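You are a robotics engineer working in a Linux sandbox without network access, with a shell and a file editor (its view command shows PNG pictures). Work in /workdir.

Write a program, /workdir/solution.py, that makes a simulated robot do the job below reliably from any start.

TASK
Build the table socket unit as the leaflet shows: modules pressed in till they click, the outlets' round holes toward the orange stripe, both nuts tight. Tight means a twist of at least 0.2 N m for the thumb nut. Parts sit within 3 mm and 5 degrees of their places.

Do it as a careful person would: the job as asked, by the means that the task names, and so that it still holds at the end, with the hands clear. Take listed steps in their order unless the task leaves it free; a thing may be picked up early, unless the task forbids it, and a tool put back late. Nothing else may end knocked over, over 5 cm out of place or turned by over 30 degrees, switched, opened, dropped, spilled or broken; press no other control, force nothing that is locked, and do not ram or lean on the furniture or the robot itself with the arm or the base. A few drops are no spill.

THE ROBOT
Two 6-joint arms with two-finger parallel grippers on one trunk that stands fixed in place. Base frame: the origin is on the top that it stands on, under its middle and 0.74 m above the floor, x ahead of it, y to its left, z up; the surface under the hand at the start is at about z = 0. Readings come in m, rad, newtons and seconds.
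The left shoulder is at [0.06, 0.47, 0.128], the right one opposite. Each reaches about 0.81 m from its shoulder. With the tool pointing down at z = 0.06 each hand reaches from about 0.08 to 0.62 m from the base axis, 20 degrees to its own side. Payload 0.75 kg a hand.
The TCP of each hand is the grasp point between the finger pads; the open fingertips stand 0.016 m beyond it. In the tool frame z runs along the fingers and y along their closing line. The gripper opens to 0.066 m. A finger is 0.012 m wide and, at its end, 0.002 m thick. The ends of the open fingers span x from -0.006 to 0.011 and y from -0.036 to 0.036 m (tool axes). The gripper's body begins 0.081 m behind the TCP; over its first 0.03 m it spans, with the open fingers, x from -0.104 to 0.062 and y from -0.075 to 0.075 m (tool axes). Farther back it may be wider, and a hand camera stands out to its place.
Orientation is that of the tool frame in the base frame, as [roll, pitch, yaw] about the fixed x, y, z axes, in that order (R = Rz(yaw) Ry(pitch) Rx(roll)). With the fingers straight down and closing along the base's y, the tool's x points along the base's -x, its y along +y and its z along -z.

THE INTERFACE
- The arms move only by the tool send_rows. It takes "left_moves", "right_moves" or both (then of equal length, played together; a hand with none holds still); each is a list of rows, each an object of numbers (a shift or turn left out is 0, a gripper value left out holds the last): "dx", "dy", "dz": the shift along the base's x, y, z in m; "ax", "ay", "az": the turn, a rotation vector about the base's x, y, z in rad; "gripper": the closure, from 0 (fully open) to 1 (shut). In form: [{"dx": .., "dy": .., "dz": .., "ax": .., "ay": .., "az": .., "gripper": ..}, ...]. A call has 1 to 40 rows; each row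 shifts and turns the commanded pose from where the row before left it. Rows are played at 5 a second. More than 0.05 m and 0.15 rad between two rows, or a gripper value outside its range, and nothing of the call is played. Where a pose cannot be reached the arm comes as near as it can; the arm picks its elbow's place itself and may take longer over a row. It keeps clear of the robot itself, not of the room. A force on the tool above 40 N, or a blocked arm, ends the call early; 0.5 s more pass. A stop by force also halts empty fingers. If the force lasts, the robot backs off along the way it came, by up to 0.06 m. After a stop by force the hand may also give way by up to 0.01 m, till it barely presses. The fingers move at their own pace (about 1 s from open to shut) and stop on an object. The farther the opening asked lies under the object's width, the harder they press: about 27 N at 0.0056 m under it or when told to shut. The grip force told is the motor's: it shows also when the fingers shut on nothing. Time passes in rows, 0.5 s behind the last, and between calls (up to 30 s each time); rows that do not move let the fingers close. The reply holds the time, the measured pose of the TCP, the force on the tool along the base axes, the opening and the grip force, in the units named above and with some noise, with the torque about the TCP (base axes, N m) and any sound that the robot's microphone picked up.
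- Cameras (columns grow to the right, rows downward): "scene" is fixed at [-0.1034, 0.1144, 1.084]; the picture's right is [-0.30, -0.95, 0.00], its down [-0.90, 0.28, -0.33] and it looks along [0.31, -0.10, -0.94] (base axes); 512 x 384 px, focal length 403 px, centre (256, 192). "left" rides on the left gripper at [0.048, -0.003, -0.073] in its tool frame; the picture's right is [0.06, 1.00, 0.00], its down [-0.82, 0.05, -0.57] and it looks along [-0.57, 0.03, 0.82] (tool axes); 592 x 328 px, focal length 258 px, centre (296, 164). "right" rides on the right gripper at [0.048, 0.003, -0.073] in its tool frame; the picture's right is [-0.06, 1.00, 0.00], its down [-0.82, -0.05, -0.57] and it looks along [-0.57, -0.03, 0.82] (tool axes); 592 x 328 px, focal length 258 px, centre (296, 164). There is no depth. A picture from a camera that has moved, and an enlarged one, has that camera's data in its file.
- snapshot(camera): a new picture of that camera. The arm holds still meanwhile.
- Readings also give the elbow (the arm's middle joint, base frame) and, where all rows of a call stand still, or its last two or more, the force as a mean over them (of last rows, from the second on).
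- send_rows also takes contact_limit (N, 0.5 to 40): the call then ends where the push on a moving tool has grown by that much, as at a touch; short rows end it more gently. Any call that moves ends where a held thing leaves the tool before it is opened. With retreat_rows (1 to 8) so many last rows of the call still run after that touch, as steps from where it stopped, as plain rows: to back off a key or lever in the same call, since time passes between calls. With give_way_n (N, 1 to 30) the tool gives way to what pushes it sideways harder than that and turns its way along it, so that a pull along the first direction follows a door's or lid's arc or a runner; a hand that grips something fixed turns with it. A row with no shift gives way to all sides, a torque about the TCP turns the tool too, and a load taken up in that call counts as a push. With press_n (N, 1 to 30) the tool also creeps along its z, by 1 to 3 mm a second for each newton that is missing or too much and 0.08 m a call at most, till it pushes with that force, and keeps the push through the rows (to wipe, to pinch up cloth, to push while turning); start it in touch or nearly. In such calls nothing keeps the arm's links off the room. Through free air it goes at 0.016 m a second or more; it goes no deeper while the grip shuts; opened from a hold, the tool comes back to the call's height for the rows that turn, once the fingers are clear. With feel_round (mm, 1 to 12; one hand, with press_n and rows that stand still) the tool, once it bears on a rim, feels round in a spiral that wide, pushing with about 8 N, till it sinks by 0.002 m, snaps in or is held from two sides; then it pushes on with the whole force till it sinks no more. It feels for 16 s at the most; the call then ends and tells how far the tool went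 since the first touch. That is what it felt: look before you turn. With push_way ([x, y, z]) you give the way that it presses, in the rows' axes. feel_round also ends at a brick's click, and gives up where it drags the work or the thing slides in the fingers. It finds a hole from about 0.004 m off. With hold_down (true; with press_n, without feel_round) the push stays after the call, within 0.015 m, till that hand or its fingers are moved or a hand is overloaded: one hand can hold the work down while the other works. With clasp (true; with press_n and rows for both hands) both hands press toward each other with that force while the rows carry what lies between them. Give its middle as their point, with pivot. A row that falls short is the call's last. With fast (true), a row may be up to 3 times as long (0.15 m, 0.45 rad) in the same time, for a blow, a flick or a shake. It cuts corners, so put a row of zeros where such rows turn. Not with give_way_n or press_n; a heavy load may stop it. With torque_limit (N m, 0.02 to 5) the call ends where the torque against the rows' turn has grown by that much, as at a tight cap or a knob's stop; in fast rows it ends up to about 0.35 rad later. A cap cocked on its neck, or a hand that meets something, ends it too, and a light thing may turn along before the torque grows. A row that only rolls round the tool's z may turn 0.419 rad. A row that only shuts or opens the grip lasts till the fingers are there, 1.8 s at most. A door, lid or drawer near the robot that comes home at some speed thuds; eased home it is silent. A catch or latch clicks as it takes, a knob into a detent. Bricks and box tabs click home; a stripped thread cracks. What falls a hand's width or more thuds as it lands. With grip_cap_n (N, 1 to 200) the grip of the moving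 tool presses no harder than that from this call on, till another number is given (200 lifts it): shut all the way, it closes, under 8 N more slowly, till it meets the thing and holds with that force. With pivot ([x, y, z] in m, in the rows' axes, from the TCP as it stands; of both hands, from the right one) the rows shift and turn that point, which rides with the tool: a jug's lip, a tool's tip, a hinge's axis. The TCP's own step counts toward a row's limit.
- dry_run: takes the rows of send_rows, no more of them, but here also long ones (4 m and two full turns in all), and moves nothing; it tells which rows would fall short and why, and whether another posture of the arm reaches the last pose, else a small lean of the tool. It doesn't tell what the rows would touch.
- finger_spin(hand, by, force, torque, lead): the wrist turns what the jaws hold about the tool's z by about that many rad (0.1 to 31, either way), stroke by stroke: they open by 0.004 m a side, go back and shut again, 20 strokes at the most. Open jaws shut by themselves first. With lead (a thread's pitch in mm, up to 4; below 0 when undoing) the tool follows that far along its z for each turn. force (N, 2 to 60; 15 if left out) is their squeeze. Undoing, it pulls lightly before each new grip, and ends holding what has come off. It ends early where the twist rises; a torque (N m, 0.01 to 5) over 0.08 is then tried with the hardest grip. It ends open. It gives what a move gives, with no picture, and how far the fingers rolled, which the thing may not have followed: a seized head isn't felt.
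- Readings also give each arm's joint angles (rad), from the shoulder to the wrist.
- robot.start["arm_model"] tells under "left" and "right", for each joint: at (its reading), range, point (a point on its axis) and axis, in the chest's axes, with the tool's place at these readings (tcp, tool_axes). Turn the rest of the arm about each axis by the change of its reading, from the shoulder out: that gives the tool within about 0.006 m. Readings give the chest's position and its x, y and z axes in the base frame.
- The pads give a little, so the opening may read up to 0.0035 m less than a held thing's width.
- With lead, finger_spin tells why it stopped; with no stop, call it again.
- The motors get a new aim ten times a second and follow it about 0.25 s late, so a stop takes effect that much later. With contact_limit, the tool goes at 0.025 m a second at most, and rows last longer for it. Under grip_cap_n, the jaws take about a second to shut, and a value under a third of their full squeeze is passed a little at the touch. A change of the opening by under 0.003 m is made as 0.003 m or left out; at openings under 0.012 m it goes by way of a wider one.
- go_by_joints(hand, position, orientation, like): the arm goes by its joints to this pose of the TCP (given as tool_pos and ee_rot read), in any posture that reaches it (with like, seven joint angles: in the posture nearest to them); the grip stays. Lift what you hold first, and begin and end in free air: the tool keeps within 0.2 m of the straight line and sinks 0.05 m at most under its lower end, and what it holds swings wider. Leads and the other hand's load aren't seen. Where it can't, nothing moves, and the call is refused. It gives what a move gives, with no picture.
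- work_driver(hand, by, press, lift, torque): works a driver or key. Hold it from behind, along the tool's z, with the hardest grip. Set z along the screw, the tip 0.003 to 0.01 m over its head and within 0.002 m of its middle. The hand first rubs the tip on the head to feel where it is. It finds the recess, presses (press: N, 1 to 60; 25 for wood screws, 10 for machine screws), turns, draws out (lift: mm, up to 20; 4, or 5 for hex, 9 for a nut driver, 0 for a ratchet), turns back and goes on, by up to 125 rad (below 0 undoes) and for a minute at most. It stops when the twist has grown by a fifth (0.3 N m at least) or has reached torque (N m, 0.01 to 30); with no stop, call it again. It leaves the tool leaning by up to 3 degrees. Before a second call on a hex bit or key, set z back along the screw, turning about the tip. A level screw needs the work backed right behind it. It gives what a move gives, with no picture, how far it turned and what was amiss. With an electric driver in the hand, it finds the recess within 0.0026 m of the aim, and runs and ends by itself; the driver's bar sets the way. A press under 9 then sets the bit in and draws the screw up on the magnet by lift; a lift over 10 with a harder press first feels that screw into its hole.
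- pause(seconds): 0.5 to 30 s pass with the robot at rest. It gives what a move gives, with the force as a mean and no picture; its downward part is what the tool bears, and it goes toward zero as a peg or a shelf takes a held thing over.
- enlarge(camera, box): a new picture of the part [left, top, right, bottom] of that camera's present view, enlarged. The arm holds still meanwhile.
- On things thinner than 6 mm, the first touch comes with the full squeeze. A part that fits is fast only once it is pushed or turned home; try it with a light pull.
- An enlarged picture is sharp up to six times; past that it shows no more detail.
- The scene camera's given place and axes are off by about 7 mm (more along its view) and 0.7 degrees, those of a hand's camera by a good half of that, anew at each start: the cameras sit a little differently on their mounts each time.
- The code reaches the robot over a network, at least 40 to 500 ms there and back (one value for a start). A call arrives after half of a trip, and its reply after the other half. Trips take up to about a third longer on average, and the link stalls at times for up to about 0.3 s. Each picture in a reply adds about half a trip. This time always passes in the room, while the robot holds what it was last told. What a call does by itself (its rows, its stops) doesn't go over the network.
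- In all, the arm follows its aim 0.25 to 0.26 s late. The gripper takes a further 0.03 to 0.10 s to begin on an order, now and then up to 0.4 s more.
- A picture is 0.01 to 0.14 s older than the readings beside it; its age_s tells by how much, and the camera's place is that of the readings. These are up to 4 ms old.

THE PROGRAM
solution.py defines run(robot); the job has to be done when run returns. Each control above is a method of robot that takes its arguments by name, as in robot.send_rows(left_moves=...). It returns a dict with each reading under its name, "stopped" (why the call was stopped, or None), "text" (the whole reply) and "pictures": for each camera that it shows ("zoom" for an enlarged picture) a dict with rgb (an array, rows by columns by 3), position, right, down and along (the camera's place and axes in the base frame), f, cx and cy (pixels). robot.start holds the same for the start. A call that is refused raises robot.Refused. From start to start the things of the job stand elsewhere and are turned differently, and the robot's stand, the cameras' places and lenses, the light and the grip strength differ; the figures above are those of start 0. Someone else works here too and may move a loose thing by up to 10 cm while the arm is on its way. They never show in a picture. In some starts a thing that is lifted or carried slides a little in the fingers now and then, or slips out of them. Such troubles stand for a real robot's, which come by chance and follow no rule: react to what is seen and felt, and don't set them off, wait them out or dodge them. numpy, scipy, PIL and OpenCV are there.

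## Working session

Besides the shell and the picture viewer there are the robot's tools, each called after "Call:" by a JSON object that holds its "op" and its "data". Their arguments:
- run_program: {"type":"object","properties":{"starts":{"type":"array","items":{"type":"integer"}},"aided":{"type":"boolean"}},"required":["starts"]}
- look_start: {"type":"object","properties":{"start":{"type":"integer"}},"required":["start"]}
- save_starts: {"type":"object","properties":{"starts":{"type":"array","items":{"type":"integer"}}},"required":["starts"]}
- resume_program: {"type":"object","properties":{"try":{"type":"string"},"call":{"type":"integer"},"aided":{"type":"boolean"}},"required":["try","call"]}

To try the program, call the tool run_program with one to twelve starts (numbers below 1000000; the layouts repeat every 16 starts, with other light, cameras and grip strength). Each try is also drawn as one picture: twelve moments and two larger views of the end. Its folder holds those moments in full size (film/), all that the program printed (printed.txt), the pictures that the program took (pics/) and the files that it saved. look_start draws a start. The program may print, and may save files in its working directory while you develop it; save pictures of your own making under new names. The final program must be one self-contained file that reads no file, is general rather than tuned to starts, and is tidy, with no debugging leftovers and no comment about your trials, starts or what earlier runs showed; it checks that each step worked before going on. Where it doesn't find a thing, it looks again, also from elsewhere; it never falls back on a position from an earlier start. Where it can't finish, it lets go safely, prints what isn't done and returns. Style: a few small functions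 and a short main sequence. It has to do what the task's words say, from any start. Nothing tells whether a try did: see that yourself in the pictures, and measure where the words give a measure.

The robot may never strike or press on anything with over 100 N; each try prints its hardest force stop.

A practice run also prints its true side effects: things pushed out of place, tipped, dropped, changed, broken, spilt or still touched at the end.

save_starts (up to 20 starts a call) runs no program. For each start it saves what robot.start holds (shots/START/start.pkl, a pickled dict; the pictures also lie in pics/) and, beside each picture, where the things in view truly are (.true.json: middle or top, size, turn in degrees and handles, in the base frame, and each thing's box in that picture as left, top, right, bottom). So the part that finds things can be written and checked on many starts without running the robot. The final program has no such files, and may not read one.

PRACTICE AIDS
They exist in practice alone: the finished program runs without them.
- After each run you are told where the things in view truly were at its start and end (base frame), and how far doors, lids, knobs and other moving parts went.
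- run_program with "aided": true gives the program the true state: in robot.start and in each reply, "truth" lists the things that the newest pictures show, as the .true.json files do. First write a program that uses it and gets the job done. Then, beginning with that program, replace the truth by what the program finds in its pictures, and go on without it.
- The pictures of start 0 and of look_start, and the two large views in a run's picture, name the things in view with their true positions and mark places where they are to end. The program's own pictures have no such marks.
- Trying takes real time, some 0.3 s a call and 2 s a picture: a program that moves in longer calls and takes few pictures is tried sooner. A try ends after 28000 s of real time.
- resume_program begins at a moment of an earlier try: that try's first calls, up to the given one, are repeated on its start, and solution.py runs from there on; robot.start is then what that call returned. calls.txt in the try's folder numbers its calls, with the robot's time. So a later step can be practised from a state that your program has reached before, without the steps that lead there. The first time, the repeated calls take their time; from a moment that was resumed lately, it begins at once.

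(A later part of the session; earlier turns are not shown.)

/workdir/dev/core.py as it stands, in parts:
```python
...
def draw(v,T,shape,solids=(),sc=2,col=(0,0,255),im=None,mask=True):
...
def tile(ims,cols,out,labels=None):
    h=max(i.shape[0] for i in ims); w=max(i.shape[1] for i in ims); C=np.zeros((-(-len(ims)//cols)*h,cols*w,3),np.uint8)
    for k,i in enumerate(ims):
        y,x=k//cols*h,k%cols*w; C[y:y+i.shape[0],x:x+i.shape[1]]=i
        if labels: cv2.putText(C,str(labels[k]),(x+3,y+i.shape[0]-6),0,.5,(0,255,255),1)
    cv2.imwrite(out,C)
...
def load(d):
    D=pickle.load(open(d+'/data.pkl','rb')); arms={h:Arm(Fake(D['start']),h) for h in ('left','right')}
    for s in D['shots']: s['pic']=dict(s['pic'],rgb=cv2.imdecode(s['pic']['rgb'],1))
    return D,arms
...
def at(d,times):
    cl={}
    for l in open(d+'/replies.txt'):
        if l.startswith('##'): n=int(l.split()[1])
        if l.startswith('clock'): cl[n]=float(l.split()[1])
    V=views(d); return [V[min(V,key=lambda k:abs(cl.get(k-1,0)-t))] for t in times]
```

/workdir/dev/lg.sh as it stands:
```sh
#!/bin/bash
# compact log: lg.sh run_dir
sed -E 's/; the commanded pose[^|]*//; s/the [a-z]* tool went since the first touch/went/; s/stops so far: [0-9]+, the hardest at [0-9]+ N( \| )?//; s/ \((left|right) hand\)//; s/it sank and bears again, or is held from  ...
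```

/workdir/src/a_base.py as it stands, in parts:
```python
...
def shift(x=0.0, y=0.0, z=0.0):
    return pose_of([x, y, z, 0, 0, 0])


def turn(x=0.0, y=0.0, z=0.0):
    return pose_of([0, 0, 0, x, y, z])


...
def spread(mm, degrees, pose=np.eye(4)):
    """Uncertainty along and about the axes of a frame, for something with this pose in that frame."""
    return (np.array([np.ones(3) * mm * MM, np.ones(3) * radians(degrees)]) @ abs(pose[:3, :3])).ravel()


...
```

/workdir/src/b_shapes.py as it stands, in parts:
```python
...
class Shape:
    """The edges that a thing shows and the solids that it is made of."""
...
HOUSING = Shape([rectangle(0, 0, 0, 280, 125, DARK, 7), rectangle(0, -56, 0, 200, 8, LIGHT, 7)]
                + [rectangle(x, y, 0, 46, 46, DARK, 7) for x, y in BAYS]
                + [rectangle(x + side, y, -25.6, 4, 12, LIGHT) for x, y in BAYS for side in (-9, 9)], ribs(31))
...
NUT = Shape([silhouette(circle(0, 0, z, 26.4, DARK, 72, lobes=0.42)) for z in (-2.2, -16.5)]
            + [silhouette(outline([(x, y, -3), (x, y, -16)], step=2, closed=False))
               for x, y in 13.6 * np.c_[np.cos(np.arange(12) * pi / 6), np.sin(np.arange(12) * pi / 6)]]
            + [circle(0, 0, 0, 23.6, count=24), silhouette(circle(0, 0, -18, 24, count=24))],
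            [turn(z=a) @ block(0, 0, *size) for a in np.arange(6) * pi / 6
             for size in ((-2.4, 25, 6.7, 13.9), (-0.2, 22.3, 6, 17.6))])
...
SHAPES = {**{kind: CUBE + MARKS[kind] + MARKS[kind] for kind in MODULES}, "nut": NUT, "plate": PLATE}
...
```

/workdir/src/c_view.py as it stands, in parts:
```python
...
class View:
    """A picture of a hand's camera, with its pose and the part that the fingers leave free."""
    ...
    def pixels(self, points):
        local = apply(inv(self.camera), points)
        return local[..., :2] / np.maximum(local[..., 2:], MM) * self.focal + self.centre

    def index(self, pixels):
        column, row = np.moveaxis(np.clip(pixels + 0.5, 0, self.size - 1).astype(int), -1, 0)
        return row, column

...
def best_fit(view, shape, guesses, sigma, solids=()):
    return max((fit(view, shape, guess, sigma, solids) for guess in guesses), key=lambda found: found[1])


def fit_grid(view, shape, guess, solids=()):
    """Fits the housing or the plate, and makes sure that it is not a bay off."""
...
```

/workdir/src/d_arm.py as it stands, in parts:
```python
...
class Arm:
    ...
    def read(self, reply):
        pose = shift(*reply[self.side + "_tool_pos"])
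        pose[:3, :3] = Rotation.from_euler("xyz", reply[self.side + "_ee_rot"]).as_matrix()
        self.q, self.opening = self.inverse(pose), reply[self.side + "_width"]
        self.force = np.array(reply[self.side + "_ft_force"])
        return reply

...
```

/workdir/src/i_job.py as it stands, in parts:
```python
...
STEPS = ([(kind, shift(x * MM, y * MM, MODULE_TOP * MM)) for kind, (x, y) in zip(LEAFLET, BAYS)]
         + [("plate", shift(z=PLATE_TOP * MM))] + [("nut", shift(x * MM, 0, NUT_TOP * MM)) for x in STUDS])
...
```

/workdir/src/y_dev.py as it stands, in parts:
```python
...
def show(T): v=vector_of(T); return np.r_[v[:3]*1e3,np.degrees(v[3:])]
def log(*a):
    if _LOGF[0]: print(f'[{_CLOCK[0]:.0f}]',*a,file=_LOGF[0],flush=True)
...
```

```bash
cd /workdir; cat > dev/t35.py <<'E'
exec(open('/workdir/dev/core.py').read())
D=pickle.load(open('/tmp/seats.pkl','rb')); part=int(sys.argv[1])
EI=Shape([np.c_[NUT.edges[:,:6],np.zeros(len(NUT.edges)),NUT.edges[:,7]]],NUT.solids)
res=[]
for i,o in enumerate(D):
    sc0=float(o['line'].split()[-1])
    if i%2!=part or (sc0>.66 and i%6>1): continue
    s=o['s']; v=View(dict(rgb=cv2.imdecode(s['png'],1),f=s['f'],cx=296,cy=164),s['camera'],s['tool'],s['opening'])
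    unit=sum((SHAPES[k].at(p) for k,p in o['fitted']),HOUSING); place=STEPS[o['k']][1]; H=o['H']
    H,sc=fit_grid(v,unit,H,NUT.at(H@place).solids)
    T=H@place; sigma=spread([1,1,3],[1.5,1.5,10]); r=[]
    for shape in (NUT,EI):
        P,s=best_fit(v,shape,[T@shift(z=z) for z in (0,0,.004,.008)],sigma,unit.at(H).solids)
        r+=[show(inv(T)@P)[:5],round(s,2)]
    print(o['d'][5:],o['k'],o['t'],round(sc,2),*r,flush=True)
E
(OMP_NUM_THREADS=1 python dev/t35.py 0 > /tmp/o0 &  OMP_NUM_THREADS=1 python dev/t35.py 1 > /tmp/o1; wait); sort /tmp/o0 /tmp/o1 | sed 's/  */ /g'
```

```text
028_start18 10 1349.0 0.8 [0.37 0.37 0.42 0.61 1.37] 0.79 [0.37 0.36 0.48 0.55 1.37] 0.79
028_start18 10 1367.0 0.79 [0.4 0.4 0.48 0.27 1.27] 0.78 [0.42 0.38 0.58 0.32 1.33] 0.77
028_start18 9 1007.0 0.77 [-0. 0.14 1.1 0.03 -1.21] 0.72 [-0.02 0.16 1.28 0.06 -1.27] 0.75
028_start18 9 922.0 0.76 [-0. 0.14 4.5 -0.33 -2.6 ] 0.69 [ 0.01 0.12 4.45 -0.34 -2.69] 0.7
028_start19 10 1337.0 0.79 [0.05 0.61 3.41 1.09 1.64] 0.63 [0.07 0.58 3.56 1.12 1.75] 0.65
028_start19 10 1444.0 0.75 [ 0.3 0.4 -0.08 0.96 1.41] 0.74 [ 0.3 0.41 -0.06 1.05 1.58] 0.73
028_start20 9 1182.0 0.81 [ 0.14 -0.06 0.58 -0.19 -0.94] 0.73 [ 0.16 -0.06 0.61 -0.2 -0.89] 0.73
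028_start20 9 1202.0 0.81 [ 0.32 -0.12 0.27 -0.15 -0.63] 0.72 [ 0.3 -0.1 0.36 -0.27 -0.54] 0.71
028_start22 10 1283.0 0.77 [-0.17 0.06 -0.34 -0.04 1.46] 0.71 [-0.16 0.06 -0.33 0.03 1.44] 0.71
028_start22 10 1302.0 0.77 [-0.03 0.06 -0.08 0.26 1.74] 0.73 [-0.01 0.07 -0.04 0.25 1.74] 0.73
028_start22 9 861.0 0.79 [-0.08 0.1 5.36 -0.48 -1.35] 0.64 [-0.09 0.12 5.42 -0.49 -1.32] 0.65
028_start22 9 936.0 0.79 [-0.2 0.2 2.14 -0.17 -1.14] 0.76 [-0.2 0.2 2.21 -0.08 -1.22] 0.76
028_start23 10 1137.0 0.77 [-0.13 0.31 4.38 0.6 1.33] 0.69 [-0.1 0.3 4.62 0.6 1.4 ] 0.72
028_start23 10 1212.0 0.78 [-0.19 0.66 2.56 0.73 1.38] 0.7 [-0.18 0.63 2.77 0.79 1.47] 0.72
028_start25 10 1540.0 0.77 [0.05 0.37 0.26 0.51 1.22] 0.79 [0.06 0.35 0.37 0.51 1.22] 0.77
028_start25 9 1101.0 0.8 [-0.08 -0.34 1.63 -0.59 -0.89] 0.7 [-0.1 -0.33 1.74 -0.56 -0.92] 0.72
028_start25 9 1172.0 0.83 [-0.4 -0.42 0.92 0.28 -0.49] 0.74 [-0.43 -0.41 0.99 0.26 -0.55] 0.75
028_start26 10 1299.0 0.75 [ 0.15 -0.1 1.7 0.71 0.92] 0.77 [ 0.18 -0.13 1.85 0.78 0.97] 0.79
028_start26 10 1362.0 0.77 [ 0.11 -0.03 0.11 -0.02 1.28] 0.77 [ 0.13 -0.05 0.19 0.02 1.34] 0.78
028_start26 9 935.0 0.81 [-0.36 0.31 5.5 -0.41 -0.74] 0.77 [-0.37 0.32 5.57 -0.39 -0.72] 0.77
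028_start27 10 1100.0 0.75 [0.11 0.01 4.67 0.25 1.05] 0.72 [0.12 0.01 4.74 0.26 1.04] 0.72
028_start27 9 966.0 0.81 [-0.32 0.1 0.77 -0.17 -0.59] 0.73 [-0.35 0.12 0.85 -0.03 -0.67] 0.73
028_start29 10 1410.0 0.79 [0.73 0.02 0.6 0.19 1.72] 0.78 [0.73 0.03 0.59 0.2 1.7 ] 0.78
028_start29 9 1018.0 0.81 [-0.12 0.19 1.35 0.1 -1.67] 0.7 [-0.13 0.21 1.41 0.01 -1.75] 0.7
028_start29 9 1061.0 0.8 [-0.08 0.21 0.75 -0.16 -1.18] 0.69 [-0.06 0.19 0.71 -0.02 -1.42] 0.69
028_start30 10 1216.0 0.83 [-0.13 0.26 0.25 -0.57 1.77] 0.71 [-0.12 0.25 0.28 -0.53 1.65] 0.7
028_start30 10 1263.0 0.82 [ 0.53 0.09 1.21 -0.1 0.63] 0.71 [ 0.55 0.09 1.27 -0.03 0.61] 0.71
028_start30 9 863.0 0.79 [-0.11 0.24 4.94 -1.34 -0.86] 0.67 [-0.12 0.27 5.11 -1.41 -0.88] 0.73
028_start31 10 1265.0 0.79 [ 0.5 -0.08 5.75 0.29 1.3 ] 0.73 [ 0.52 -0.07 5.83 0.28 1.32] 0.74
028_start31 9 1121.0 0.8 [ 0.21 0.04 -0.3 0.21 -0.98] 0.72 [ 0.22 0.04 -0.27 0.24 -0.88] 0.73
029_start34 10 1529.0 0.78 [-0.01 -0.01 0.71 0.47 1.38] 0.75 [-0.01 -0.02 0.77 0.45 1.37] 0.75
029_start34 10 1575.0 0.79 [-0.01 -0.05 0.21 0.51 1.06] 0.78 [ 0.01 -0.07 0.35 0.51 1.07] 0.8
029_start34 9 1024.0 0.81 [-0.15 0.22 4.98 0.54 0.25] 0.11 [ 0.99 -4.37 -0.76 -1.96 -1.76] 0.22
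029_start34 9 1167.0 0.74 [-0.13 0.45 5.62 -1.12 -0.14] 0.78 [-0.12 0.43 5.61 -1.08 -0.08] 0.78
029_start42 10 1390.0 0.78 [ 0.01 -0.03 0.11 0.31 1.26] 0.77 [ 0.01 -0.04 0.16 0.28 1.28] 0.78
029_start42 10 1402.0 0.79 [ 0.45 -0.33 0.35 -0.42 -0.18] 0.76 [ 0.53 -0.37 0.32 -0.36 -0.19] 0.76
029_start42 9 1012.0 0.78 [ 0.13 -0.41 0.29 -0.58 -0.33] 0.75 [ 0.11 -0.4 0.32 -0.58 -0.4 ] 0.75
029_start42 9 1058.0 0.77 [ 0.24 -0.46 -0.36 -0.48 -0.18] 0.72 [ 0.2 -0.43 -0.28 -0.6 -0.32] 0.73
029_start43 10 2693.0 0.77 [-1.12 3.6 2.25 3.3 3.13] 0.22 [-2.25 3.29 -0.55 2.58 2.36] 0.2
029_start43 10 3141.0 0.76 [0.33 4.75 4.59 3.12 3.34] 0.2 [-0.71 4.76 2.66 3.7 1.36] 0.2
029_start43 10 3235.0 0.78 [ 1.5 -3.42 8.58 -2.5 0.84] 0.19 [ 0.92 -3.24 2.87 -2.22 0.06] 0.12
029_start43 10 3672.0 0.73 [-1.34 -3.29 9.16 -4.68 2.84] 0.14 [ 0.93 -2.74 18.34 -0.05 -1.28] 0.14
029_start43 10 3776.0 0.79 [-8.86 -1.65 -9.72 0.18 2.05] 0.29 [-8.45 -3.09 7.49 -0.73 -1.94] 0.26
029_start43 9 2645.0 0.83 [-0.23 0.11 1.2 -0.33 -0.39] 0.73 [-0.24 0.13 1.26 -0.39 -0.38] 0.71
029_start44 10 1725.0 0.8 [ 2.62 5.47 8.42 -1.57 -2.11] 0.29 [ 2.11 -7.2 3.08 -2.64 -0.18] 0.28
029_start44 10 1757.0 0.79 [-1.06 -0.13 4.49 0.27 0.66] 0.18 [ 0.06 -1.48 4.44 0.17 3.52] 0.36
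029_start44 10 2145.0 0.78 [-0.65 -0.47 2.89 0.17 0.13] 0.18 [ 1.46 -0.94 7.34 -0.13 1.95] 0.31
029_start44 10 2482.0 0.8 [-2.33 2.37 1.26 2.34 2.43] 0.24 [-0.11 4.57 -0.28 1.08 -0.81] 0.23
029_start44 10 2811.0 0.81 [-0.51 1.62 4.18 0.88 3.93] 0.18 [-0.29 1.26 5.17 1.29 3.94] 0.21
029_start44 9 1513.0 0.79 [-0.15 0.09 4.68 -0.28 -1.38] 0.72 [-0.14 0.08 4.67 -0.24 -1.44] 0.73
029_start44 9 1594.0 0.78 [-0.16 0.09 1.79 -0.01 -0.95] 0.74 [-0.17 0.1 1.85 -0.04 -1. ] 0.74
029_start46 10 1172.0 0.82 [ 2.35 -5.45 8.14 -1.61 0.05] 0.33 [ 2.16 -5.46 7.77 -1.83 -0.37] 0.32
029_start46 10 1180.0 0.83 [-0.67 -4.25 2.49 -2.3 1.39] 0.26 [-0.62 -4.34 2.26 -2.96 0.83] 0.27
029_start46 10 1202.0 0.83 [ 1.22 -2.76 -11.96 1.08 -1.23] 0.26 [ 1.39 -2.76 -11.64 1.03 -1.46] 0.28
029_start46 10 1211.0 0.83 [-0.89 -5.48 1.63 0.66 0.14] 0.26 [ 0.45 -4.2 6.63 -2.77 0.48] 0.26
029_start46 10 1417.0 0.74 [ 0.26 0.23 1.82 -0.03 0.43] 0.77 [ 0.26 0.23 1.8 -0.03 0.43] 0.77
029_start46 10 1476.0 0.86 [ 0.67 0.28 1.14 -0.95 0.89] 0.73 [ 0.68 0.28 1.16 -0.92 0.93] 0.73
029_start46 9 1140.0 0.75 [ 0.11 -0.34 -0.17 -0.61 -1.68] 0.75 [ 0.11 -0.32 -0.09 -0.61 -1.61] 0.77
029_start48 9 1137.0 0.77 [ 0.21 -0.42 4.3 -2.8 -4.85] 0.65 [-0.49 0.29 6.89 -0.55 1.16] 0.6
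029_start48 9 1217.0 0.76 [ 0.24 -0.59 0.47 -2.13 -5.18] 0.62 [-0.6 0.13 3.4 0.08 0.58] 0.63
029_start48 9 1264.0 0.81 [ 0.58 -0.09 0.72 -0.75 -3.16] 0.45 [-0.98 -0.37 3.62 0.74 1.36] 0.55
029_start48 9 1267.0 0.79 [-0.65 -0.35 5.17 0.44 -2.8 ] 0.45 [-1.13 -0.26 4.18 0.46 1.31] 0.59
029_start48 9 1553.0 0.74 [-0.73 -0.24 3.65 -1.74 -5.36] 0.63 [-0.14 -0.4 1.31 -1.93 -4.88] 0.67
029_start48 9 1558.0 0.8 [-0.37 -0.49 4.84 0.48 -2.65] 0.45 [-0.87 -0.22 3.88 0.25 1.86] 0.51
029_start48 9 1562.0 0.79 [-0.26 -0.74 4.41 1.51 -2.33] 0.43 [-1.78 -0.12 5.01 -0.06 -0.19] 0.57
029_start48 9 1844.0 0.81 [ 0.22 -0.16 2.39 -0.29 -2.63] 0.43 [-1.41 -0.4 3.8 0.93 0.08] 0.53
029_start48 9 2127.0 0.78 [ 0.58 0.02 1.36 0.6 -2.71] 0.47 [-1.7 -0.56 4.72 1.44 0.27] 0.56
029_start49 10 1674.0 0.8 [ 0.13 -0.53 0.41 -0.6 -0.23] 0.76 [ 0.12 -0.54 0.41 -0.6 -0.2 ] 0.76
029_start49 10 1690.0 0.82 [-0.11 -0.73 0.4 0.26 0.25] 0.79 [ 0.05 -0.69 0.29 0.15 0.28] 0.79
029_start49 9 1088.0 0.81 [ 1.29 -0.83 3.43 -0.25 -0.6 ] 0.16 [ 1.65 -0.86 -1.2 -1.02 -4.33] 0.35
029_start49 9 1123.0 0.82 [-5.26 -7.47 13.29 -0. -0.18] 0.45 [-3.6 -7.22 11.49 -0.16 3.65] 0.4
029_start49 9 1369.0 0.82 [-0.65 0.29 1.15 0.06 -1.7 ] 0.73 [-0.65 0.27 1.18 0.16 -1.69] 0.73
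029_start49 9 1386.0 0.81 [-0.39 0.27 1. -0.27 -1.32] 0.74 [-0.38 0.26 0.98 0.11 -1.31] 0.73
029_start55 10 2000.0 0.79 [ 0.3 -0.09 0.06 0.91 1.51] 0.74 [ 0.32 -0.12 0.14 1.34 1.24] 0.75
029_start55 10 2010.0 0.84 [-0. 0. -0. -0. 0.] 0.0 [-0. 0. -0. -0. 0.] 0.0
029_start55 9 1350.0 0.81 [-4.67 -3.09 -8.57 -1.24 -0.34] 0.5 [-4.68 -2.99 -8.44 -1.8 -0.61] 0.54
029_start55 9 1410.0 0.79 [ 1.31 4.29 -9.33 1.18 0.4 ] 0.44 [ 1.43 4.17 -9.87 1.09 0.17] 0.43
029_start55 9 1419.0 0.82 [ -2.72 -1.15 -11.01 -0.43 3.07] 0.33 [-3.69 -1.44 -8.55 -1.04 3.42] 0.42
029_start55 9 1625.0 0.75 [ 0.3 -0.11 -0.33 -2.37 -1.39] 0.7 [ 0.3 -0.09 -0.26 -2.57 -0.62] 0.71
029_start55 9 1659.0 0.74 [ 0.21 -0.17 -0.67 -1.94 -1.72] 0.69 [ 0.2 -0.18 -0.69 -1.92 -1.86] 0.69
```

```bash
cd /workdir; cat > dev/t35.py <<'E'
exec(open('/workdir/dev/core.py').read())
D=pickle.load(open('/tmp/seats.pkl','rb')); part=int(sys.argv[1])
res=[]
for i,o in enumerate(D):
    sc0=float(o['line'].split()[-1])
    if i%2!=part or (sc0>.66 and i%16>1): continue
    s=o['s']; v=View(dict(rgb=cv2.imdecode(s['png'],1),f=s['f'],cx=296,cy=164),s['camera'],s['tool'],s['opening'])
    unit=sum((SHAPES[k].at(p) for k,p in o['fitted']),HOUSING); place=STEPS[o['k']][1]; H=o['H']
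    H,sc=fit_grid(v,unit,H,NUT.at(H@place).solids)
    T=H@place; r=[]; sol=unit.at(H).solids
    sigma=spread([.4,.4,2],[.6,.6,6])
    P,s=best_fit(v,NUT,[T@shift(z=z)@turn(z=a) for z in (0,.004,.008) for a in (0,.26)],sigma,sol)
    r+=[show(inv(T)@P)[:5],round(s,2)]
    sigma=spread([1,1,3],[1.5,1.5,10])
    P,s=best_fit(v,NUT,[T@shift(z=z)@turn(z=a) for z in (0,.004,.008) for a in (0,.26)],sigma,sol)
    r+=[show(inv(T)@P)[:5],round(s,2)]
    print(o['d'][5:],o['k'],o['t'],round(sc,2),*r,flush=True)
E
(OMP_NUM_THREADS=1 python dev/t35.py 0 > /tmp/o0 &  OMP_NUM_THREADS=1 python dev/t35.py 1 > /tmp/o1; wait); sort /tmp/o0 /tmp/o1 | sed 's/  */ /g'
```

```text
028_start18 9 1007.0 0.77 [ 0.07 0.13 1.12 0.07 -0.73] 0.72 [-0.01 0.14 1.12 0.06 -1.24] 0.71
028_start18 9 922.0 0.76 [ 0.12 0.13 4.41 -0.76 -1.28] 0.69 [ 0.01 0.12 4.43 -0.29 -2.73] 0.69
028_start19 10 1337.0 0.79 [0.05 0.62 3.56 0.56 1.13] 0.64 [0.08 0.6 3.5 0.96 1.72] 0.63
028_start20 9 1054.0 0.78 [ 0.18 -0.01 4.49 0.08 -0.63] 0.75 [ 0.13 0. 4.55 0.05 -0.83] 0.75
028_start20 9 1134.0 0.79 [ 0.55 -0.26 0.3 0.14 -0.67] 0.71 [ 0.49 -0.27 0.32 0.3 -0.99] 0.71
028_start22 9 861.0 0.79 [-0.05 0.12 5.41 -0.4 -0.88] 0.64 [-0.1 0.14 5.46 -0.56 -1.26] 0.64
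028_start23 9 853.0 0.78 [-0.14 0.12 4.55 -0.47 -0.38] 0.73 [-0.22 0.15 4.63 -0.7 -0.65] 0.73
028_start23 9 931.0 0.79 [-0.07 0.23 1.03 -0.52 -0.4 ] 0.77 [-0.09 0.25 1.02 -0.67 -0.56] 0.77
028_start25 10 1540.0 0.77 [0. 0.4 0.22 0.4 1. ] 0.78 [0.03 0.38 0.22 0.81 1.02] 0.78
028_start26 9 935.0 0.81 [-0.33 0.28 5.52 -0.23 -0.46] 0.76 [-0.39 0.32 5.58 -0.44 -0.75] 0.77
028_start27 10 1274.0 0.76 [ 0.07 -0.05 -0.09 0.44 0.89] 0.75 [ 0.13 -0.07 -0.06 0.57 1.22] 0.75
028_start29 9 941.0 0.81 [ 0.06 0.03 4.19 0.08 -1.96] 0.63 [-0.13 0.06 4.24 -0.23 -4.13] 0.69
028_start30 10 1279.0 0.81 [ 0.58 0.08 1.39 -0.02 0.46] 0.75 [ 0.69 0.11 1.47 -0.18 1.05] 0.73
028_start31 9 957.0 0.79 [ 0.15 -0.46 4.17 -1.12 -0.16] 0.72 [ 0.07 -0.33 4.19 -2.04 -0.44] 0.72
029_start34 10 1529.0 0.77 [-0.07 0.01 0.67 0.68 0.95] 0.76 [-0.03 -0.02 0.68 0.84 1.16] 0.75
029_start34 10 1575.0 0.78 [-0.07 -0. 0.14 0.37 0.8 ] 0.79 [-0.02 -0.04 0.2 0.52 1.06] 0.79
029_start34 9 1024.0 0.81 [-0.29 -0.15 4.69 0.01 -0.17] 0.12 [-1.66 -2.49 6.55 0.46 -1.02] 0.13
029_start43 10 2693.0 0.77 [-0.27 -0.97 5.44 -0.32 0.12] 0.12 [-1.47 3.65 1.37 3.03 2.9 ] 0.23
029_start43 10 3141.0 0.76 [ 0.29 -0.04 7.29 -0.16 0.07] 0.11 [-1.97 3.56 1.32 4.34 2.61] 0.19
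029_start43 10 3235.0 0.78 [-0.22 0.12 6.71 -0.11 -0.01] 0.11 [-0.49 -4.26 4.51 -1.73 1.61] 0.18
029_start43 10 3672.0 0.73 [-0.38 -0.19 11.82 0.03 -0.02] 0.09 [-1.19 -2.88 11.55 -1.95 2.35] 0.15
029_start43 10 3776.0 0.79 [-0.58 -0.17 3.97 -0.01 0.15] 0.05 [ 6.47 5.22 -8.04 0.8 -0.8 ] 0.14
029_start43 9 2564.0 0.82 [-0.18 0.18 1.67 -0.02 -0.29] 0.75 [-0.22 0.2 1.73 -0.09 -0.43] 0.75
029_start43 9 2624.0 0.85 [-0.3 0.11 1.25 -0.31 -0.21] 0.73 [-0.33 0.13 1.33 -0.3 -0.38] 0.73
029_start44 10 1725.0 0.8 [ 0.09 0.62 6.82 0.16 -0.16] 0.18 [ 2.59 5.45 8.38 -1.53 -2.19] 0.29
029_start44 10 1757.0 0.79 [0.03 0. 6.25 0.22 0.29] 0.15 [0.68 0.12 7.76 1.47 0.46] 0.17
029_start44 10 2145.0 0.78 [-0.42 -0.22 3.21 0.08 0.37] 0.16 [-0.56 -0.28 3.1 0.3 1.35] 0.16
029_start44 10 2482.0 0.8 [-0.62 -0.61 6.4 -0.17 -0.24] 0.21 [-1.09 0.47 3.34 0.38 3.43] 0.22
029_start44 10 2811.0 0.81 [-0.16 1.18 7.37 0.49 0.53] 0.17 [-0.37 1.39 4.5 1.56 4.08] 0.19
029_start46 10 1172.0 0.82 [-0.92 -1.71 5.17 -0.86 0.22] 0.21 [ 2.07 -5.35 7.79 -2.33 -0.46] 0.31
029_start46 10 1180.0 0.83 [-0.11 -0.16 5.51 -0.06 -0.14] 0.13 [-1.24 -4.07 0.92 -1.95 1.71] 0.28
029_start46 10 1202.0 0.83 [-0.62 -1.05 2.96 0.01 0.02] 0.17 [ 1.28 -2.79 -11.84 1.14 -1.18] 0.26
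029_start46 10 1211.0 0.83 [-0.56 -1.63 4.53 -0.67 -0.01] 0.17 [-0.08 -5.22 3.1 0.26 0.21] 0.26
029_start46 9 990.0 0.69 [-0.15 0.24 3.93 -0.64 -0.97] 0.74 [-0.25 0.32 4.05 -0.73 -1.71] 0.74
029_start48 9 1137.0 0.77 [ 0.79 -0.7 5.01 -0.91 -1.47] 0.61 [ 0.15 -0.42 4.42 -2.8 -4.81] 0.66
029_start48 9 1217.0 0.76 [ 0.4 -0.55 4.69 -0.25 -0.4 ] 0.56 [ 0.24 -0.59 0.46 -2.1 -5.19] 0.62
029_start48 9 1264.0 0.8 [ 0.32 -0.35 3.68 -0.47 -0.14] 0.41 [ 0.32 -0.24 1.38 -0.6 -3.11] 0.44
029_start48 9 1267.0 0.79 [ 0.14 -0.32 4.72 0.4 -0.21] 0.44 [-0.66 -0.26 5.11 0.05 -2.91] 0.43
029_start48 9 1553.0 0.74 [ 0.22 -0.54 3.84 -0.29 -0.82] 0.55 [-0.78 -0.26 3.76 -1.68 -5.46] 0.64
029_start48 9 1558.0 0.81 [ 0.35 -0.22 4. -0.53 -0.48] 0.47 [-0.62 -0.31 4.59 -1.29 -3.49] 0.5
029_start48 9 1562.0 0.79 [ 0.36 -0.49 4.45 0.47 -0.24] 0.45 [-0.05 -0.91 4.21 2.31 -1.82] 0.44
029_start48 9 1844.0 0.81 [ 0.48 -0.18 2.66 -0.21 -0.82] 0.44 [ 0.27 -0.18 2.32 -0.21 -2.44] 0.43
029_start48 9 2127.0 0.78 [ 0.62 0. 2.13 0.3 -0.86] 0.48 [ 0.45 -0.05 1.73 0.71 -2.71] 0.47
029_start49 10 1646.0 0.8 [-0.16 -0.05 -0.19 0.57 0.93] 0.77 [-0.11 -0.07 -0.16 0.38 1.34] 0.77
029_start49 10 1662.0 0.79 [-0.22 0.03 -0.19 0.49 0.82] 0.78 [-0.15 -0.01 -0.13 0.41 1.21] 0.78
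029_start49 9 1088.0 0.81 [-0.17 -0.61 6.8 0.08 0.11] 0.16 [ 1.03 -0.89 4.26 0.49 -0.48] 0.19
029_start49 9 1123.0 0.82 [ 0.55 -0.5 2.97 -0.38 0.05] 0.12 [-5.12 -7.38 12.72 -0.63 -0.92] 0.47
029_start55 10 2028.0 0.83 [-0. -0.17 0.53 -0.06 0.08] 0.64 [-0.05 -0.27 0.58 0.12 0.29] 0.62
029_start55 9 1350.0 0.81 [-0.42 -0.07 -5.93 -0.06 0.25] 0.29 [-4.95 -2.88 -6.83 -0.07 -0.35] 0.5
029_start55 9 1410.0 0.8 [ 0.22 -1.35 3.5 -0.42 0.06] 0.31 [ 1.41 4.16 -9.67 1.22 -0.13] 0.45
029_start55 9 1419.0 0.82 [ -1.13 0.34 -14.78 0.1 0.65] 0.29 [-3.74 -1.67 -6.65 -1.6 3.62] 0.3
```

```bash
cd /workdir; ls runs/029_start48 | head -30; cat runs/029_start48/printed.txt | tail; ls runs/029_start48/film; grep -n -A12 "^## 45[67] " runs/029_start48/replies.txt | grep -vE "joint|elbow|chest|right_" | cut -c1-200
```

```text
calls.txt
film
film.png
log.txt
pics
printed.txt
replies.txt
solution.py
state_0.pkl
state_1.pkl
state_2.pkl
state_3.pkl
state_4.pkl
state_5.pkl
state_6.pkl
state_7.pkl
state_8.pkl
state_9.pkl
views.pkl
Mishap: injected
Mishap: injected
Mishap: injected
Mishap: the nut does not sit in its place
Mishap: the nut does not go in
Mishap: the nut does not sit in its place
Mishap: the nut does not go in
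Mishap: the nut does not go in
Mishap: the nut is no longer where it was
Not built in: nut, nut.
00_0s.png
01_51s.png
02_145s.png
03_237s.png
04_334s.png
05_460s.png
06_714s.png
07_996s.png
08_1274s.png
09_1495s.png
10_1851s.png
11_2155s.png
7483:## 456 send_rows {'left_moves': 3}
7484-clock: 1230.6
7485-left_tool_pos: [0.2179, 0.0967, 0.076]
7486-left_ee_rot: [3.141, -0.033, 0.948]
7487-left_ft_force: [-1.1, 2.6, 6.7]
7488-left_mean force: [-1.74, 2.97, 6.08]
7489-left_wrist_torque: [0.16, -0.01, 0.01]
7490-left_width: 0.0255
7491-left_gripper_force: 32.7
--
7506:## 457 finger_spin {'hand': 'left', 'by': 11.681217912139633, 'lead': 1.25, 'torque': 0.29}
7507-clock: 1257.2
7508-left_tool_pos: [0.2175, 0.0959, 0.0746]
7509-left_ee_rot: [3.124, -0.04, 1.36]
7510-left_ft_force: [0.5, 1.0, 0.8]
7511-left_mean force: [-0.49, 1.16, -0.5]
7512-left_wrist_torque: [-0.04, -0.03, 0.0]
7513-left_width: 0.0401
7514-left_gripper_force: 0.1
```

```bash
cd /workdir; cat > /tmp/v.py <<'E'
exec(open('/workdir/dev/core.py').read())
D=pickle.load(open('/tmp/seats.pkl','rb')); ims=[]; lab=[]
for o in D:
    if (o['d'][5:],o['t']) not in [('029_start48',1217),('029_start48',1264),('029_start48',1553),('029_start46',1140),('028_start18',1007),('029_start55',1659)]: continue
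    s=o['s']; v=View(dict(rgb=cv2.imdecode(s['png'],1),f=s['f'],cx=296,cy=164),s['camera'],s['tool'],s['opening'])
    unit=sum((SHAPES[k].at(p) for k,p in o['fitted']),HOUSING); place=STEPS[o['k']][1]; H=o['H']
    H,sc=fit_grid(v,unit,H,NUT.at(H@place).solids); T=H@place; sol=unit.at(H).solids
    P,s=best_fit(v,NUT,[T@turn(z=a) for a in (0,.26)],spread([.1,.1,.1],[.1,.1,8]),sol)
    im=draw(v,P,NUT,sol,sc=6,mask=False); c=((v.pixels(P[None,:3,3])[0])*6).astype(int)
    g=cv2.LUT(im,np.uint8(np.clip(np.arange(256)*2.2,0,255)))
    ims.append(g[c[1]-260:c[1]+200,c[0]-250:c[0]+250]); lab.append(f"{o['d'][5:]} {o['t']} {s:.2f}")
tile(ims,3,'/tmp/a.png',lab)
E
python /tmp/v.py
```

```text
(no output)
```

View /tmp/a.png

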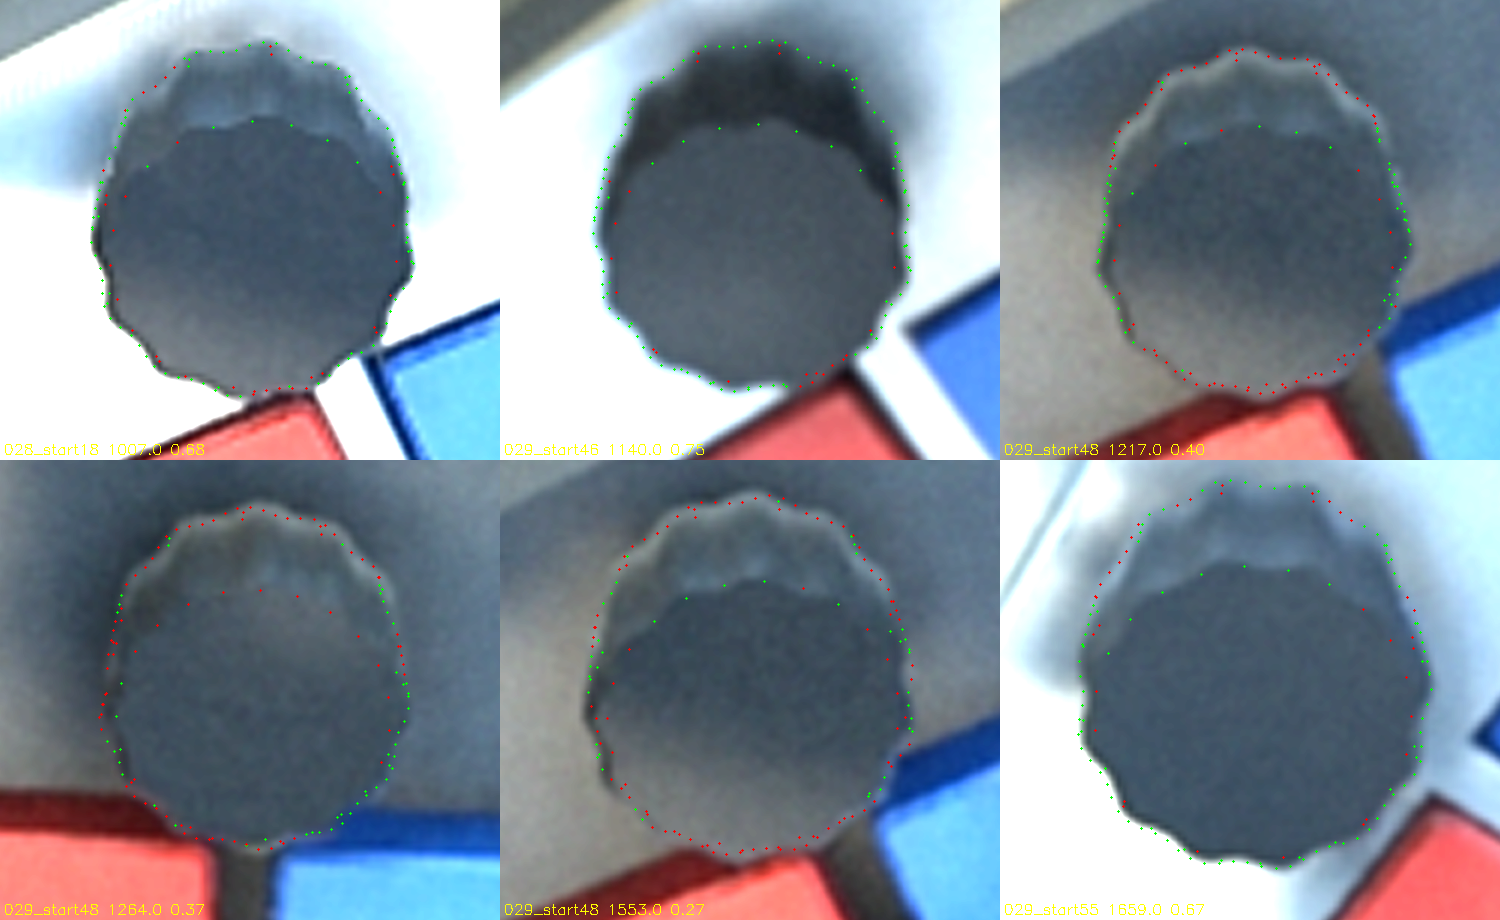

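```bash
cd /workdir; for s in 48 43 46 40 47; do echo "--- $s"; bash dev/lg.sh runs/029_start$s | awk '/===== plate/{f=1} /===== nut/{f=0} f' | cut -c1-150 | head -42; done
```

```text
--- 48
[977] ===== plate 0
[983] plate [378.44 -28.38 23.63 -0.05 0.05 89.87] 0.91
[983] plan plate 0.0
[983] right [ -3. 0. -20. 0. 0. 0.] 0.014 True [378.44 -28.38 23.63 -0.05 0.05 89.87]
[989] pregrasp [ 1.11 0.29 0.43 0.06 -0.12 0.06] 0.86
[998] held [ 1.44 -0.06 -1.12 0.03 0.42 0.04] 0.72 0.0046
[1000] DROP plate 2 [ 312.21 -12.76 135.39 -126.94 127. 0.22]
[1000] TROUBLE injected
[1000] ===== plate 1
[1009] H [-1.16 0.07 -0.45 0.16 0.21 -0.01] 0.93
[1009] seat [-0.31 -0.68 -7.61 1.17 -0.18 0.02] 0.63
[1012] H [-0.06 -0.03 -0.06 0.09 0.08 -0.06] 0.92
[1012] seat [-0.24 -0.28 -7.7 0.23 -0.18 -0.01] 0.6
--- 43
[2039] ===== plate 0
[2046] plate [426.97 -28.56 26.72 -0.47 -0.16 90.3 ] 0.92
[2046] plan plate 0.02
[2046] right [ 4.5 0. -19.48 12.56 0. -179.56] 0.014 True [426.97 -28.56 26.72 -0.47 -0.16 90.3 ]
[2051] pregrasp [ 0.49 0.12 1.3 -0.08 -0.04 -0.08] 0.87
[2061] held [-0.14 0.08 0.5 -0.3 -0.45 -0.16] 0.71 0.0048
[2066] DROP plate 15 [ 339.28 -17.28 137.51 11.53 -175.3 0.96]
[2066] TROUBLE injected
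[2066] ===== plate 1
[2082] H [ 0.4 0.47 -0.19 0.09 -0.23 -0.05] 0.55
[2082] seat [ 1.46 -0.31 -7.51 0.41 0.44 0.01] 0.62
[2086] H [-0.03 -0.17 0.12 -0.08 -0.11 0.06] 0.53
[2086] seat [ 1.56 -0.14 -7.37 0.01 0.61 -0.02] 0.54
[2086] TROUBLE the plate does not sit in its place
[2086] ===== plate 2
[2098] H [-0.39 0.07 0.35 0.05 0.45 -0.06] 0.33
[2126] stripe 106.87726 0 0.61 [264.76 -29.09 47.93 0.49 -0.71 -89.88]
[2137] stripe 104.40945 23.173264 0.6 [265.38 -29.63 47.48 0.16 -0.71 -89.88]
[2148] stripe 116.059456 4.4574256 0.58 [265.23 -29.19 48.55 0.68 -0.74 -89.88]
[2148] stripe 116.059456 4.4574256 0.59 [265.22 -29.19 48.55 0.69 -0.73 -89.87]
[2171] stripe 107.128265 0 0.73 [264.56 -29. 49.22 0.39 -0.34 -89.94]
[2179] H [-0.45 1.29 -0.31 -0.08 -0.04 0.09] 0.31
[2206] stripe 120.10569 0 0.6 [264.52 -29.29 48.16 0.39 -0.65 -89.84]
[2217] stripe 109.21212 18.738485 0.59 [265.47 -29.6 48.14 0.24 -0.61 -89.86]
[2228] stripe 103.898766 5.7083716 0.57 [265.43 -29.11 48.42 0.77 -0.75 -89.74]
[2228] stripe 104.11685 3.0012872 0.56 [265.34 -29.07 48.46 1.66 -0.58 -89.29]
[2250] stripe 106.6843 0 0.73 [264.36 -28.93 48.73 0.35 -0.31 -89.87]
[2262] H [ 0.22 1.49 -0.21 0.09 -0.26 0.03] 0.51
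[2262] seat [ 2.11 0.95 -5.38 -0.17 1.52 -0.52] 0.51
[2273] plate [364.17 -16.72 53.85 22.65 1.37 170.91] 0.89
[2273] plan plate 0.15
[2273] right [ -5.74 0. -18.85 0. 15. 0. ] 0.014 True [364.17 -16.72 53.85 22.65 1.37 170.91]
[2283] pregrasp [ 0.98 -1.21 1.99 0.3 0.15 0.16] 0.83
[2293] held [-0.47 -0.26 -0.94 0.15 0.25 -0.1 ] 0.7 0.0048
[2305] held [ 0.28 0.15 -5.2 0.08 7.54 -0.22] 0.66 0.0048
[2305] H [ 2.93 -10.29 -0.01 -0.46 0.15 -4.19] 0.8
[2305] at [-1.39 9.98 44.13 -2.78 5.97 4.52]
[2309] held [ 0.46 0.12 -1.19 -0.4 -0.41 -0. ] 0.66 0.0048
[2309] H [ 0.36 0.31 0.18 -0.3 0.14 -0.07] 0.75
[2309] at [ 0.79 -1.47 32.83 0.27 -0.02 0.03]
[2312] held [-0.01 0.02 -0.01 -0.03 -0.01 0.01] 0.65 0.0048
[2312] H [-0.23 0.21 -0.07 -0.57 -0.1 0.04] 0.77
--- 46
[755] ===== plate 0
[771] plate [421.87 19.75 22.45 0.22 -0.1 -90.51] 0.87
[771] plan plate 0.02
[771] left [ 4.5 0. -19.48 12.56 0. -179.56] 0.014 True [421.87 19.75 22.45 0.22 -0.1 -90.51]
[781] pregrasp [-0.54 0.65 0.13 -0.12 0.25 0.01] 0.85
[788] held [ 1.92 0.14 1.83 -0.16 -0.22 0.12] 0.69 0.0048
[792] DROP plate 9 [ 352.54 13.8 136.24 42.13 -169.97 2.98]
[792] TROUBLE injected
[792] ===== plate 1
[806] H [-0.8 0.57 -0.71 -0.43 -0.07 0.08] 0.91
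[806] seat [ 0.28 0.71 -7.95 -1.11 0.07 -0.07] 0.58
[808] H [-0.02 0.12 -0.05 0.01 -0.12 -0.08] 0.92
[808] seat [ 0.82 -0.4 -7.57 1.01 0.27 -0. ] 0.55
[808] TROUBLE the plate does not sit in its place
[808] ===== plate 2
[811] H [-0.23 -0.24 0.04 -0.06 0.1 0.01] 0.95
[811] seat [ 0.62 0.67 -7.85 -1.19 0.14 -0.03] 0.62
[814] H [ 0.4 0.05 0.18 0.1 -0. -0.03] 0.92
[814] seat [ 2.26 1.15 -4.21 -0.32 2.16 -0.45] 0.55
[814] TROUBLE the plate does not sit in its place
[814] ===== plate 3
[817] H [-0.04 -0.06 -0.23 -0.06 -0.06 0.02] 0.95
[817] seat [ 0.6 0.54 -7.83 -0.88 0.15 -0.07] 0.55
[823] plate [372.84 11.87 44.34 4.61 13.05 44.24] 0.85
[823] plan plate 0.16
[823] right [ 1.34 0. -20.32 0. -22. 0. ] 0.014 True [372.84 11.87 44.34 4.61 13.05 44.24]
[828] pregrasp [ 0.25 0.15 -0.25 0.24 -0.04 -0.1 ] 0.89
[835] held [0.14 0.14 0.24 0.1 0.35 0.03] 0.7 0.0044
[839] held [-0.12 -0.18 0.13 0.06 -0.06 -0.23] 0.76 0.0044
[839] H [-0.42 0.11 1.1 -0.47 0.25 -0.22] 0.84
[839] at [-0.44 -0.73 46.31 2.86 -0.47 0.77]
[842] held [ 0.03 0.08 0.02 -0.12 -0. -0.08] 0.73 0.0044
[842] H [ 0.34 -0.43 -0.08 0.15 -0.18 0. ] 0.81
[842] at [ 0.84 -0.68 37.67 -0.54 -0.32 0.01]
[845] held [-0.05 -0.07 0. 0.13 0.01 0.07] 0.73 0.0044
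[845] H [-0.11 0.25 0.14 0.09 -0.19 0.15] 0.78
[845] at [-0.74 0.21 28.65 -0.38 0.16 0.13]
[851] held [ 0.08 0.27 0.01 0.41 0.41 -0.04] 0.7 0.0048
[851] H [-0.27 -0.19 -0.43 -0.91 0.82 -0.76] 0.68
[851] at [ 0.48 -0.13 0.55 1.09 -0.54 0.56]
[859] H [ 0.31 0.32 -0.55 1.83 -0.34 0.88] 0.77
[859] seat [-0.1 -0.15 0.31 -0.48 -0.36 0.04] 0.71
--- 40
[1188] ===== plate 0
[1198] plate [427.12 23.01 22.43 -0.11 -0.25 90.02] 0.88
[1198] plan plate 0.02
[1198] left [ -4.5 0. -19.48 0. 8. 0. ] 0.014 True [427.12 23.01 22.43 -0.11 -0.25 90.02]
[1208] pregrasp [ 0.36 0.74 -0.11 0.35 -0.13 0.21] 0.85
[1217] held [-0.44 -0.32 -0.97 0.13 0. 0.3 ] 0.64 0.0048
[1222] DROP plate 16 [ 324.19 10.39 135.3 -30.37 -171.32 -3.77]
[1222] TROUBLE injected
[1222] ===== plate 1
[1231] H [-0.83 -0.62 -0.58 -0.17 -0.17 0.07] 0.5
[1237] stripe 11.148373 35.247845 0.52 [ 514.3 -145.85 51.34 -10.27 0.08 -98.71]
[1257] stripe 17.098862 32.90761 0.48 [ 544.8 -23.67 34.04 -7.56 8.3 -111.07]
[1294] stripe 80.43929 0 0.52 [254.84 23.87 48.53 -1.31 9.48 -90.82]
[1294] TROUBLE the housing is not to be seen
[1294] ===== plate 2
[1310] H [-0.46 -0.66 -1.14 -0.18 0.29 0.02] 0.48
[1316] stripe 106.23199 9.631856 0.6 [262.85 19.53 46.18 0.24 0.04 -88.48]
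[1352] stripe 89.059166 10.02451 0.53 [262.94 19.37 45.81 0.16 -0.07 -88.57]
[1372] TROUBLE the housing is not to be seen
[1372] ===== plate 3
[1386] H [-0.73 -0.4 -0.37 -0.16 -0.3 0.04] 0.46
[1392] stripe 121.40821 3.5356627 0.52 [262.97 20.46 45.13 0.16 -0.24 -88.44]
[1429] stripe 102.32346 0 0.54 [262.9 20.53 45.01 0.67 -0.09 -88.33]
[1449] stripe 119.86502 0 0.67 [263.35 20.48 46.75 -0.11 0.38 -88.3 ]
[1456] H [ 0.76 -0.63 -1.59 0.08 -0.13 -0.1 ] 0.45
[1490] stripe 117.94956 19.280962 0.56 [263.16 20.27 44.18 0.83 -0.14 -88.51]
[1520] stripe 90.605865 1.4343694 0.5 [255.02 23.13 46.64 -0.53 9.16 -90.99]
[1520] TROUBLE the housing is not to be seen
[1520] ===== plate 4
[1531] H [ 0.75 -0.72 -1.77 0.07 -0.14 -0.14] 0.46
[1537] stripe 9.314432 38.956345 0.51 [ 513.9 -146.06 50.6 -9.03 0.22 -98.62]
[1574] stripe 108.092995 0 0.55 [263.12 20.35 44.62 0.32 -0.71 -88.52]
[1593] stripe 122.489044 0 0.62 [263.07 20. 46.64 -0.77 -1.15 -88.51]
[1593] TROUBLE the housing is not to be seen
[1593] ===== plate 5
[1605] H [ 0.71 -0.7 -1.55 0.07 -0.11 -0.08] 0.45
[1611] stripe 9.24984 37.472218 0.51 [ 512.77 -145.72 50.72 -9.25 0.52 -98.44]
[1611] stripe 120.938896 0 0.52 [262.92 20.31 44.32 0.84 -0.19 -88.34]
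[1639] stripe 103.50323 16.196655 0.57 [263.67 20.59 44.24 0.76 -0.42 -88.39]
[1648] stripe 114.87054 0 0.56 [262.98 20.29 44.53 0.61 -0.13 -88.39]
[1667] stripe 109.61505 0 0.66 [262.81 20.44 46.44 -0.13 0.42 -88.36]
[1674] H [ 0.55 -0.19 -1.69 0.27 -0.05 -0.07] 0.49
--- 47
[984] ===== plate 0
[996] plate [415.55 26.23 22.84 -0.46 0.05 89.35] 0.9
[996] plan plate 0.02
[996] left [ -4.5 0. -19.48 0. 8. 0. ] 0.014 True [415.55 26.23 22.84 -0.46 0.05 89.35]
[1006] pregrasp [ 0.73 1.46 0.22 0.32 -0.26 -0.04] 0.91
[1013] held [-1.04 -0.07 -0.47 -0.16 -0.02 0.14] 0.73 0.0048
[1017] DROP plate 10 [ 191.41 45.53 132.85 72.82 -157.55 7.88]
[1017] TROUBLE injected
[1017] ===== plate 1
[1023] H [-0.59 -0.36 -0.77 -0.67 0.1 -0.08] 0.58
[1023] seat [ 0.38 0.89 -5.38 1.12 -0.54 0.18] 0.47
[1034] plate [203.7 27.45 39.46 4.94 4.11 49.5 ] 0.71
[1034] plan plate 5.03
[1034] left [ -1.44 0. -20.31 0. -8. 0. ] 0.014 True [203.7 27.45 39.46 4.94 4.11 49.5 ]
[1045] pregrasp [ 1.55 2.6 8.64 -4.22 -6.89 2.82] 0.45
[1045] TROUBLE the plate is no longer where it was
[1045] ===== plate 2
[1050] H [-0.18 0.21 0.19 0.14 0.02 -0.09] 0.55
[1050] seat [ 0.32 0.29 -5.61 2.24 -0.47 -0.27] 0.44
[1061] plate [203.45 27.16 41.09 5.78 3.13 49.89] 0.72
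[1061] plan plate 5.05
[1061] left [ -3. 0. -20. 0. 0. 0.] 0.014 True [203.45 27.16 41.09 5.78 3.13 49.89]
[1070] pregrasp [ 0.49 3.21 9.52 -1.98 -1.8 0.61] 0.47
[1070] TROUBLE the plate is no longer where it was
[1070] ===== plate 3
[1073] H [-0.04 -0.29 -0.28 0.08 -0.05 0.08] 0.58
[1073] seat [-0.52 0.32 -5.51 2.11 -0.75 -0.17] 0.42
[1084] plate [203.56 27.31 38.6 4.54 4.51 49.43] 0.73
[1084] plan plate 5.02
[1084] right [ -3. 0. -20. 0. 0. 0.] 0.014 True [203.56 27.31 38.6 4.54 4.51 49.43]
[1087] pregrasp [ 6.88 2.81 9.26 -3.64 -0.49 -0.03] 0.49
[1087] TROUBLE the plate is no longer where it was
[1087] ===== plate 4
[1090] H [ 0.1 -0.18 -0.82 0.43 0.34 0.06] 0.51
[1090] seat [-1.67 0.89 -3.45 1.85 0.06 -0.04] 0.43
[1094] plate [203.04 27.22 38.94 5.17 3.22 49.85] 0.73
[1094] plan plate 5.05
[1094] left [ 1.44 0. -20.31 -12.56 -0. -179.56] 0.014 True [203.04 27.22 38.94 5.17 3.22 49.85]
[1107] pregrasp [-4.77 0.18 4.52 -5.22 2.54 -2.02] 0.42
[1107] TROUBLE the plate is no longer where it was
[1107] ===== plate 5
[1112] H [ 0.5 -0.11 0.9 -0.14 -0.23 -0.07] 0.5
```

```bash
cd /workdir
python - <<'E'
import glob,re,numpy as np
R={}
for d in glob.glob('runs/02[89]_start*'):
    k=None
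    for l in open(d+'/log.txt'):
        if '=====' in l: k=l.split()[2]; k=k if k in('nut','plate') else 'mod'; att=int(l.split()[3])
        if ' seat ' in l:
            v=np.array(re.findall(r'-?\d+\.\d*',l[l.index('seat'):]),float); R.setdefault(k,[]).append((*v,att))
for k,v in R.items():
    v=np.array(v); g=v[(v[:,6]>.58)]
    print(k,len(v),len(g),'z pct',np.percentile(g[:,2],[0,1,2,5,50,95,100]),'score',np.percentile(g[:,6],[0,1,5,50]))
    print(np.round(g[g[:,2]<-1.8],2))
E
```

```text
mod 406 348 z pct [-2.34   -1.9859 -1.9112 -1.726   2.73    8.813  25.12  ] score [0.74 0.81 0.86 0.91]
[[ 0.02  0.04 -2.05  0.86 -1.29  0.23  0.89  0.  ]
 [ 0.11  0.05 -1.93  1.18 -0.41  0.06  0.91  0.  ]
 [ 0.09  0.02 -2.15  0.19 -2.2   0.09  0.86  0.  ]
 [ 0.03  0.02 -1.91  0.39 -0.12  0.35  0.9   0.  ]
 [-0.02 -0.28 -1.86 -0.57  0.76  0.02  0.88  0.  ]
 [ 0.18  0.02 -1.95  0.49  0.01 -0.17  0.9   1.  ]
 [-0.21 -0.23 -1.89 -0.91  0.42 -0.15  0.92  0.  ]
 [ 0.2   0.13 -1.97  0.98 -0.76  0.19  0.91  0.  ]
 [ 0.27  0.08 -1.85  0.48 -0.3   0.01  0.9   1.  ]
 [ 0.09  0.07 -1.88  0.9  -0.55 -0.01  0.91  0.  ]
 [ 0.16  0.11 -2.    0.83 -1.18  0.01  0.92  1.  ]
 [ 0.17  0.11 -2.34  0.84 -1.7  -0.11  0.91  0.  ]
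 [ 0.11  0.18 -1.82 -0.13 -0.94 -0.31  0.91  0.  ]]
plate 34 22 z pct [-7.85   -7.8185 -7.787  -7.6955 -0.05    0.619   0.62  ] score [0.6    0.6042 0.62   0.735 ]
[[ 0.62  0.67 -7.85 -1.19  0.14 -0.03  0.62  2.  ]
 [-0.31 -0.68 -7.61  1.17 -0.18  0.02  0.63  1.  ]
 [-0.24 -0.28 -7.7   0.23 -0.18 -0.01  0.6   1.  ]
 [ 1.46 -0.31 -7.51  0.41  0.44  0.01  0.62  1.  ]]
nut 177 151 z pct [-0.66  -0.51  -0.36  -0.265  1.     4.62   5.73 ] score [0.62 0.64 0.68 0.73]
[]
```

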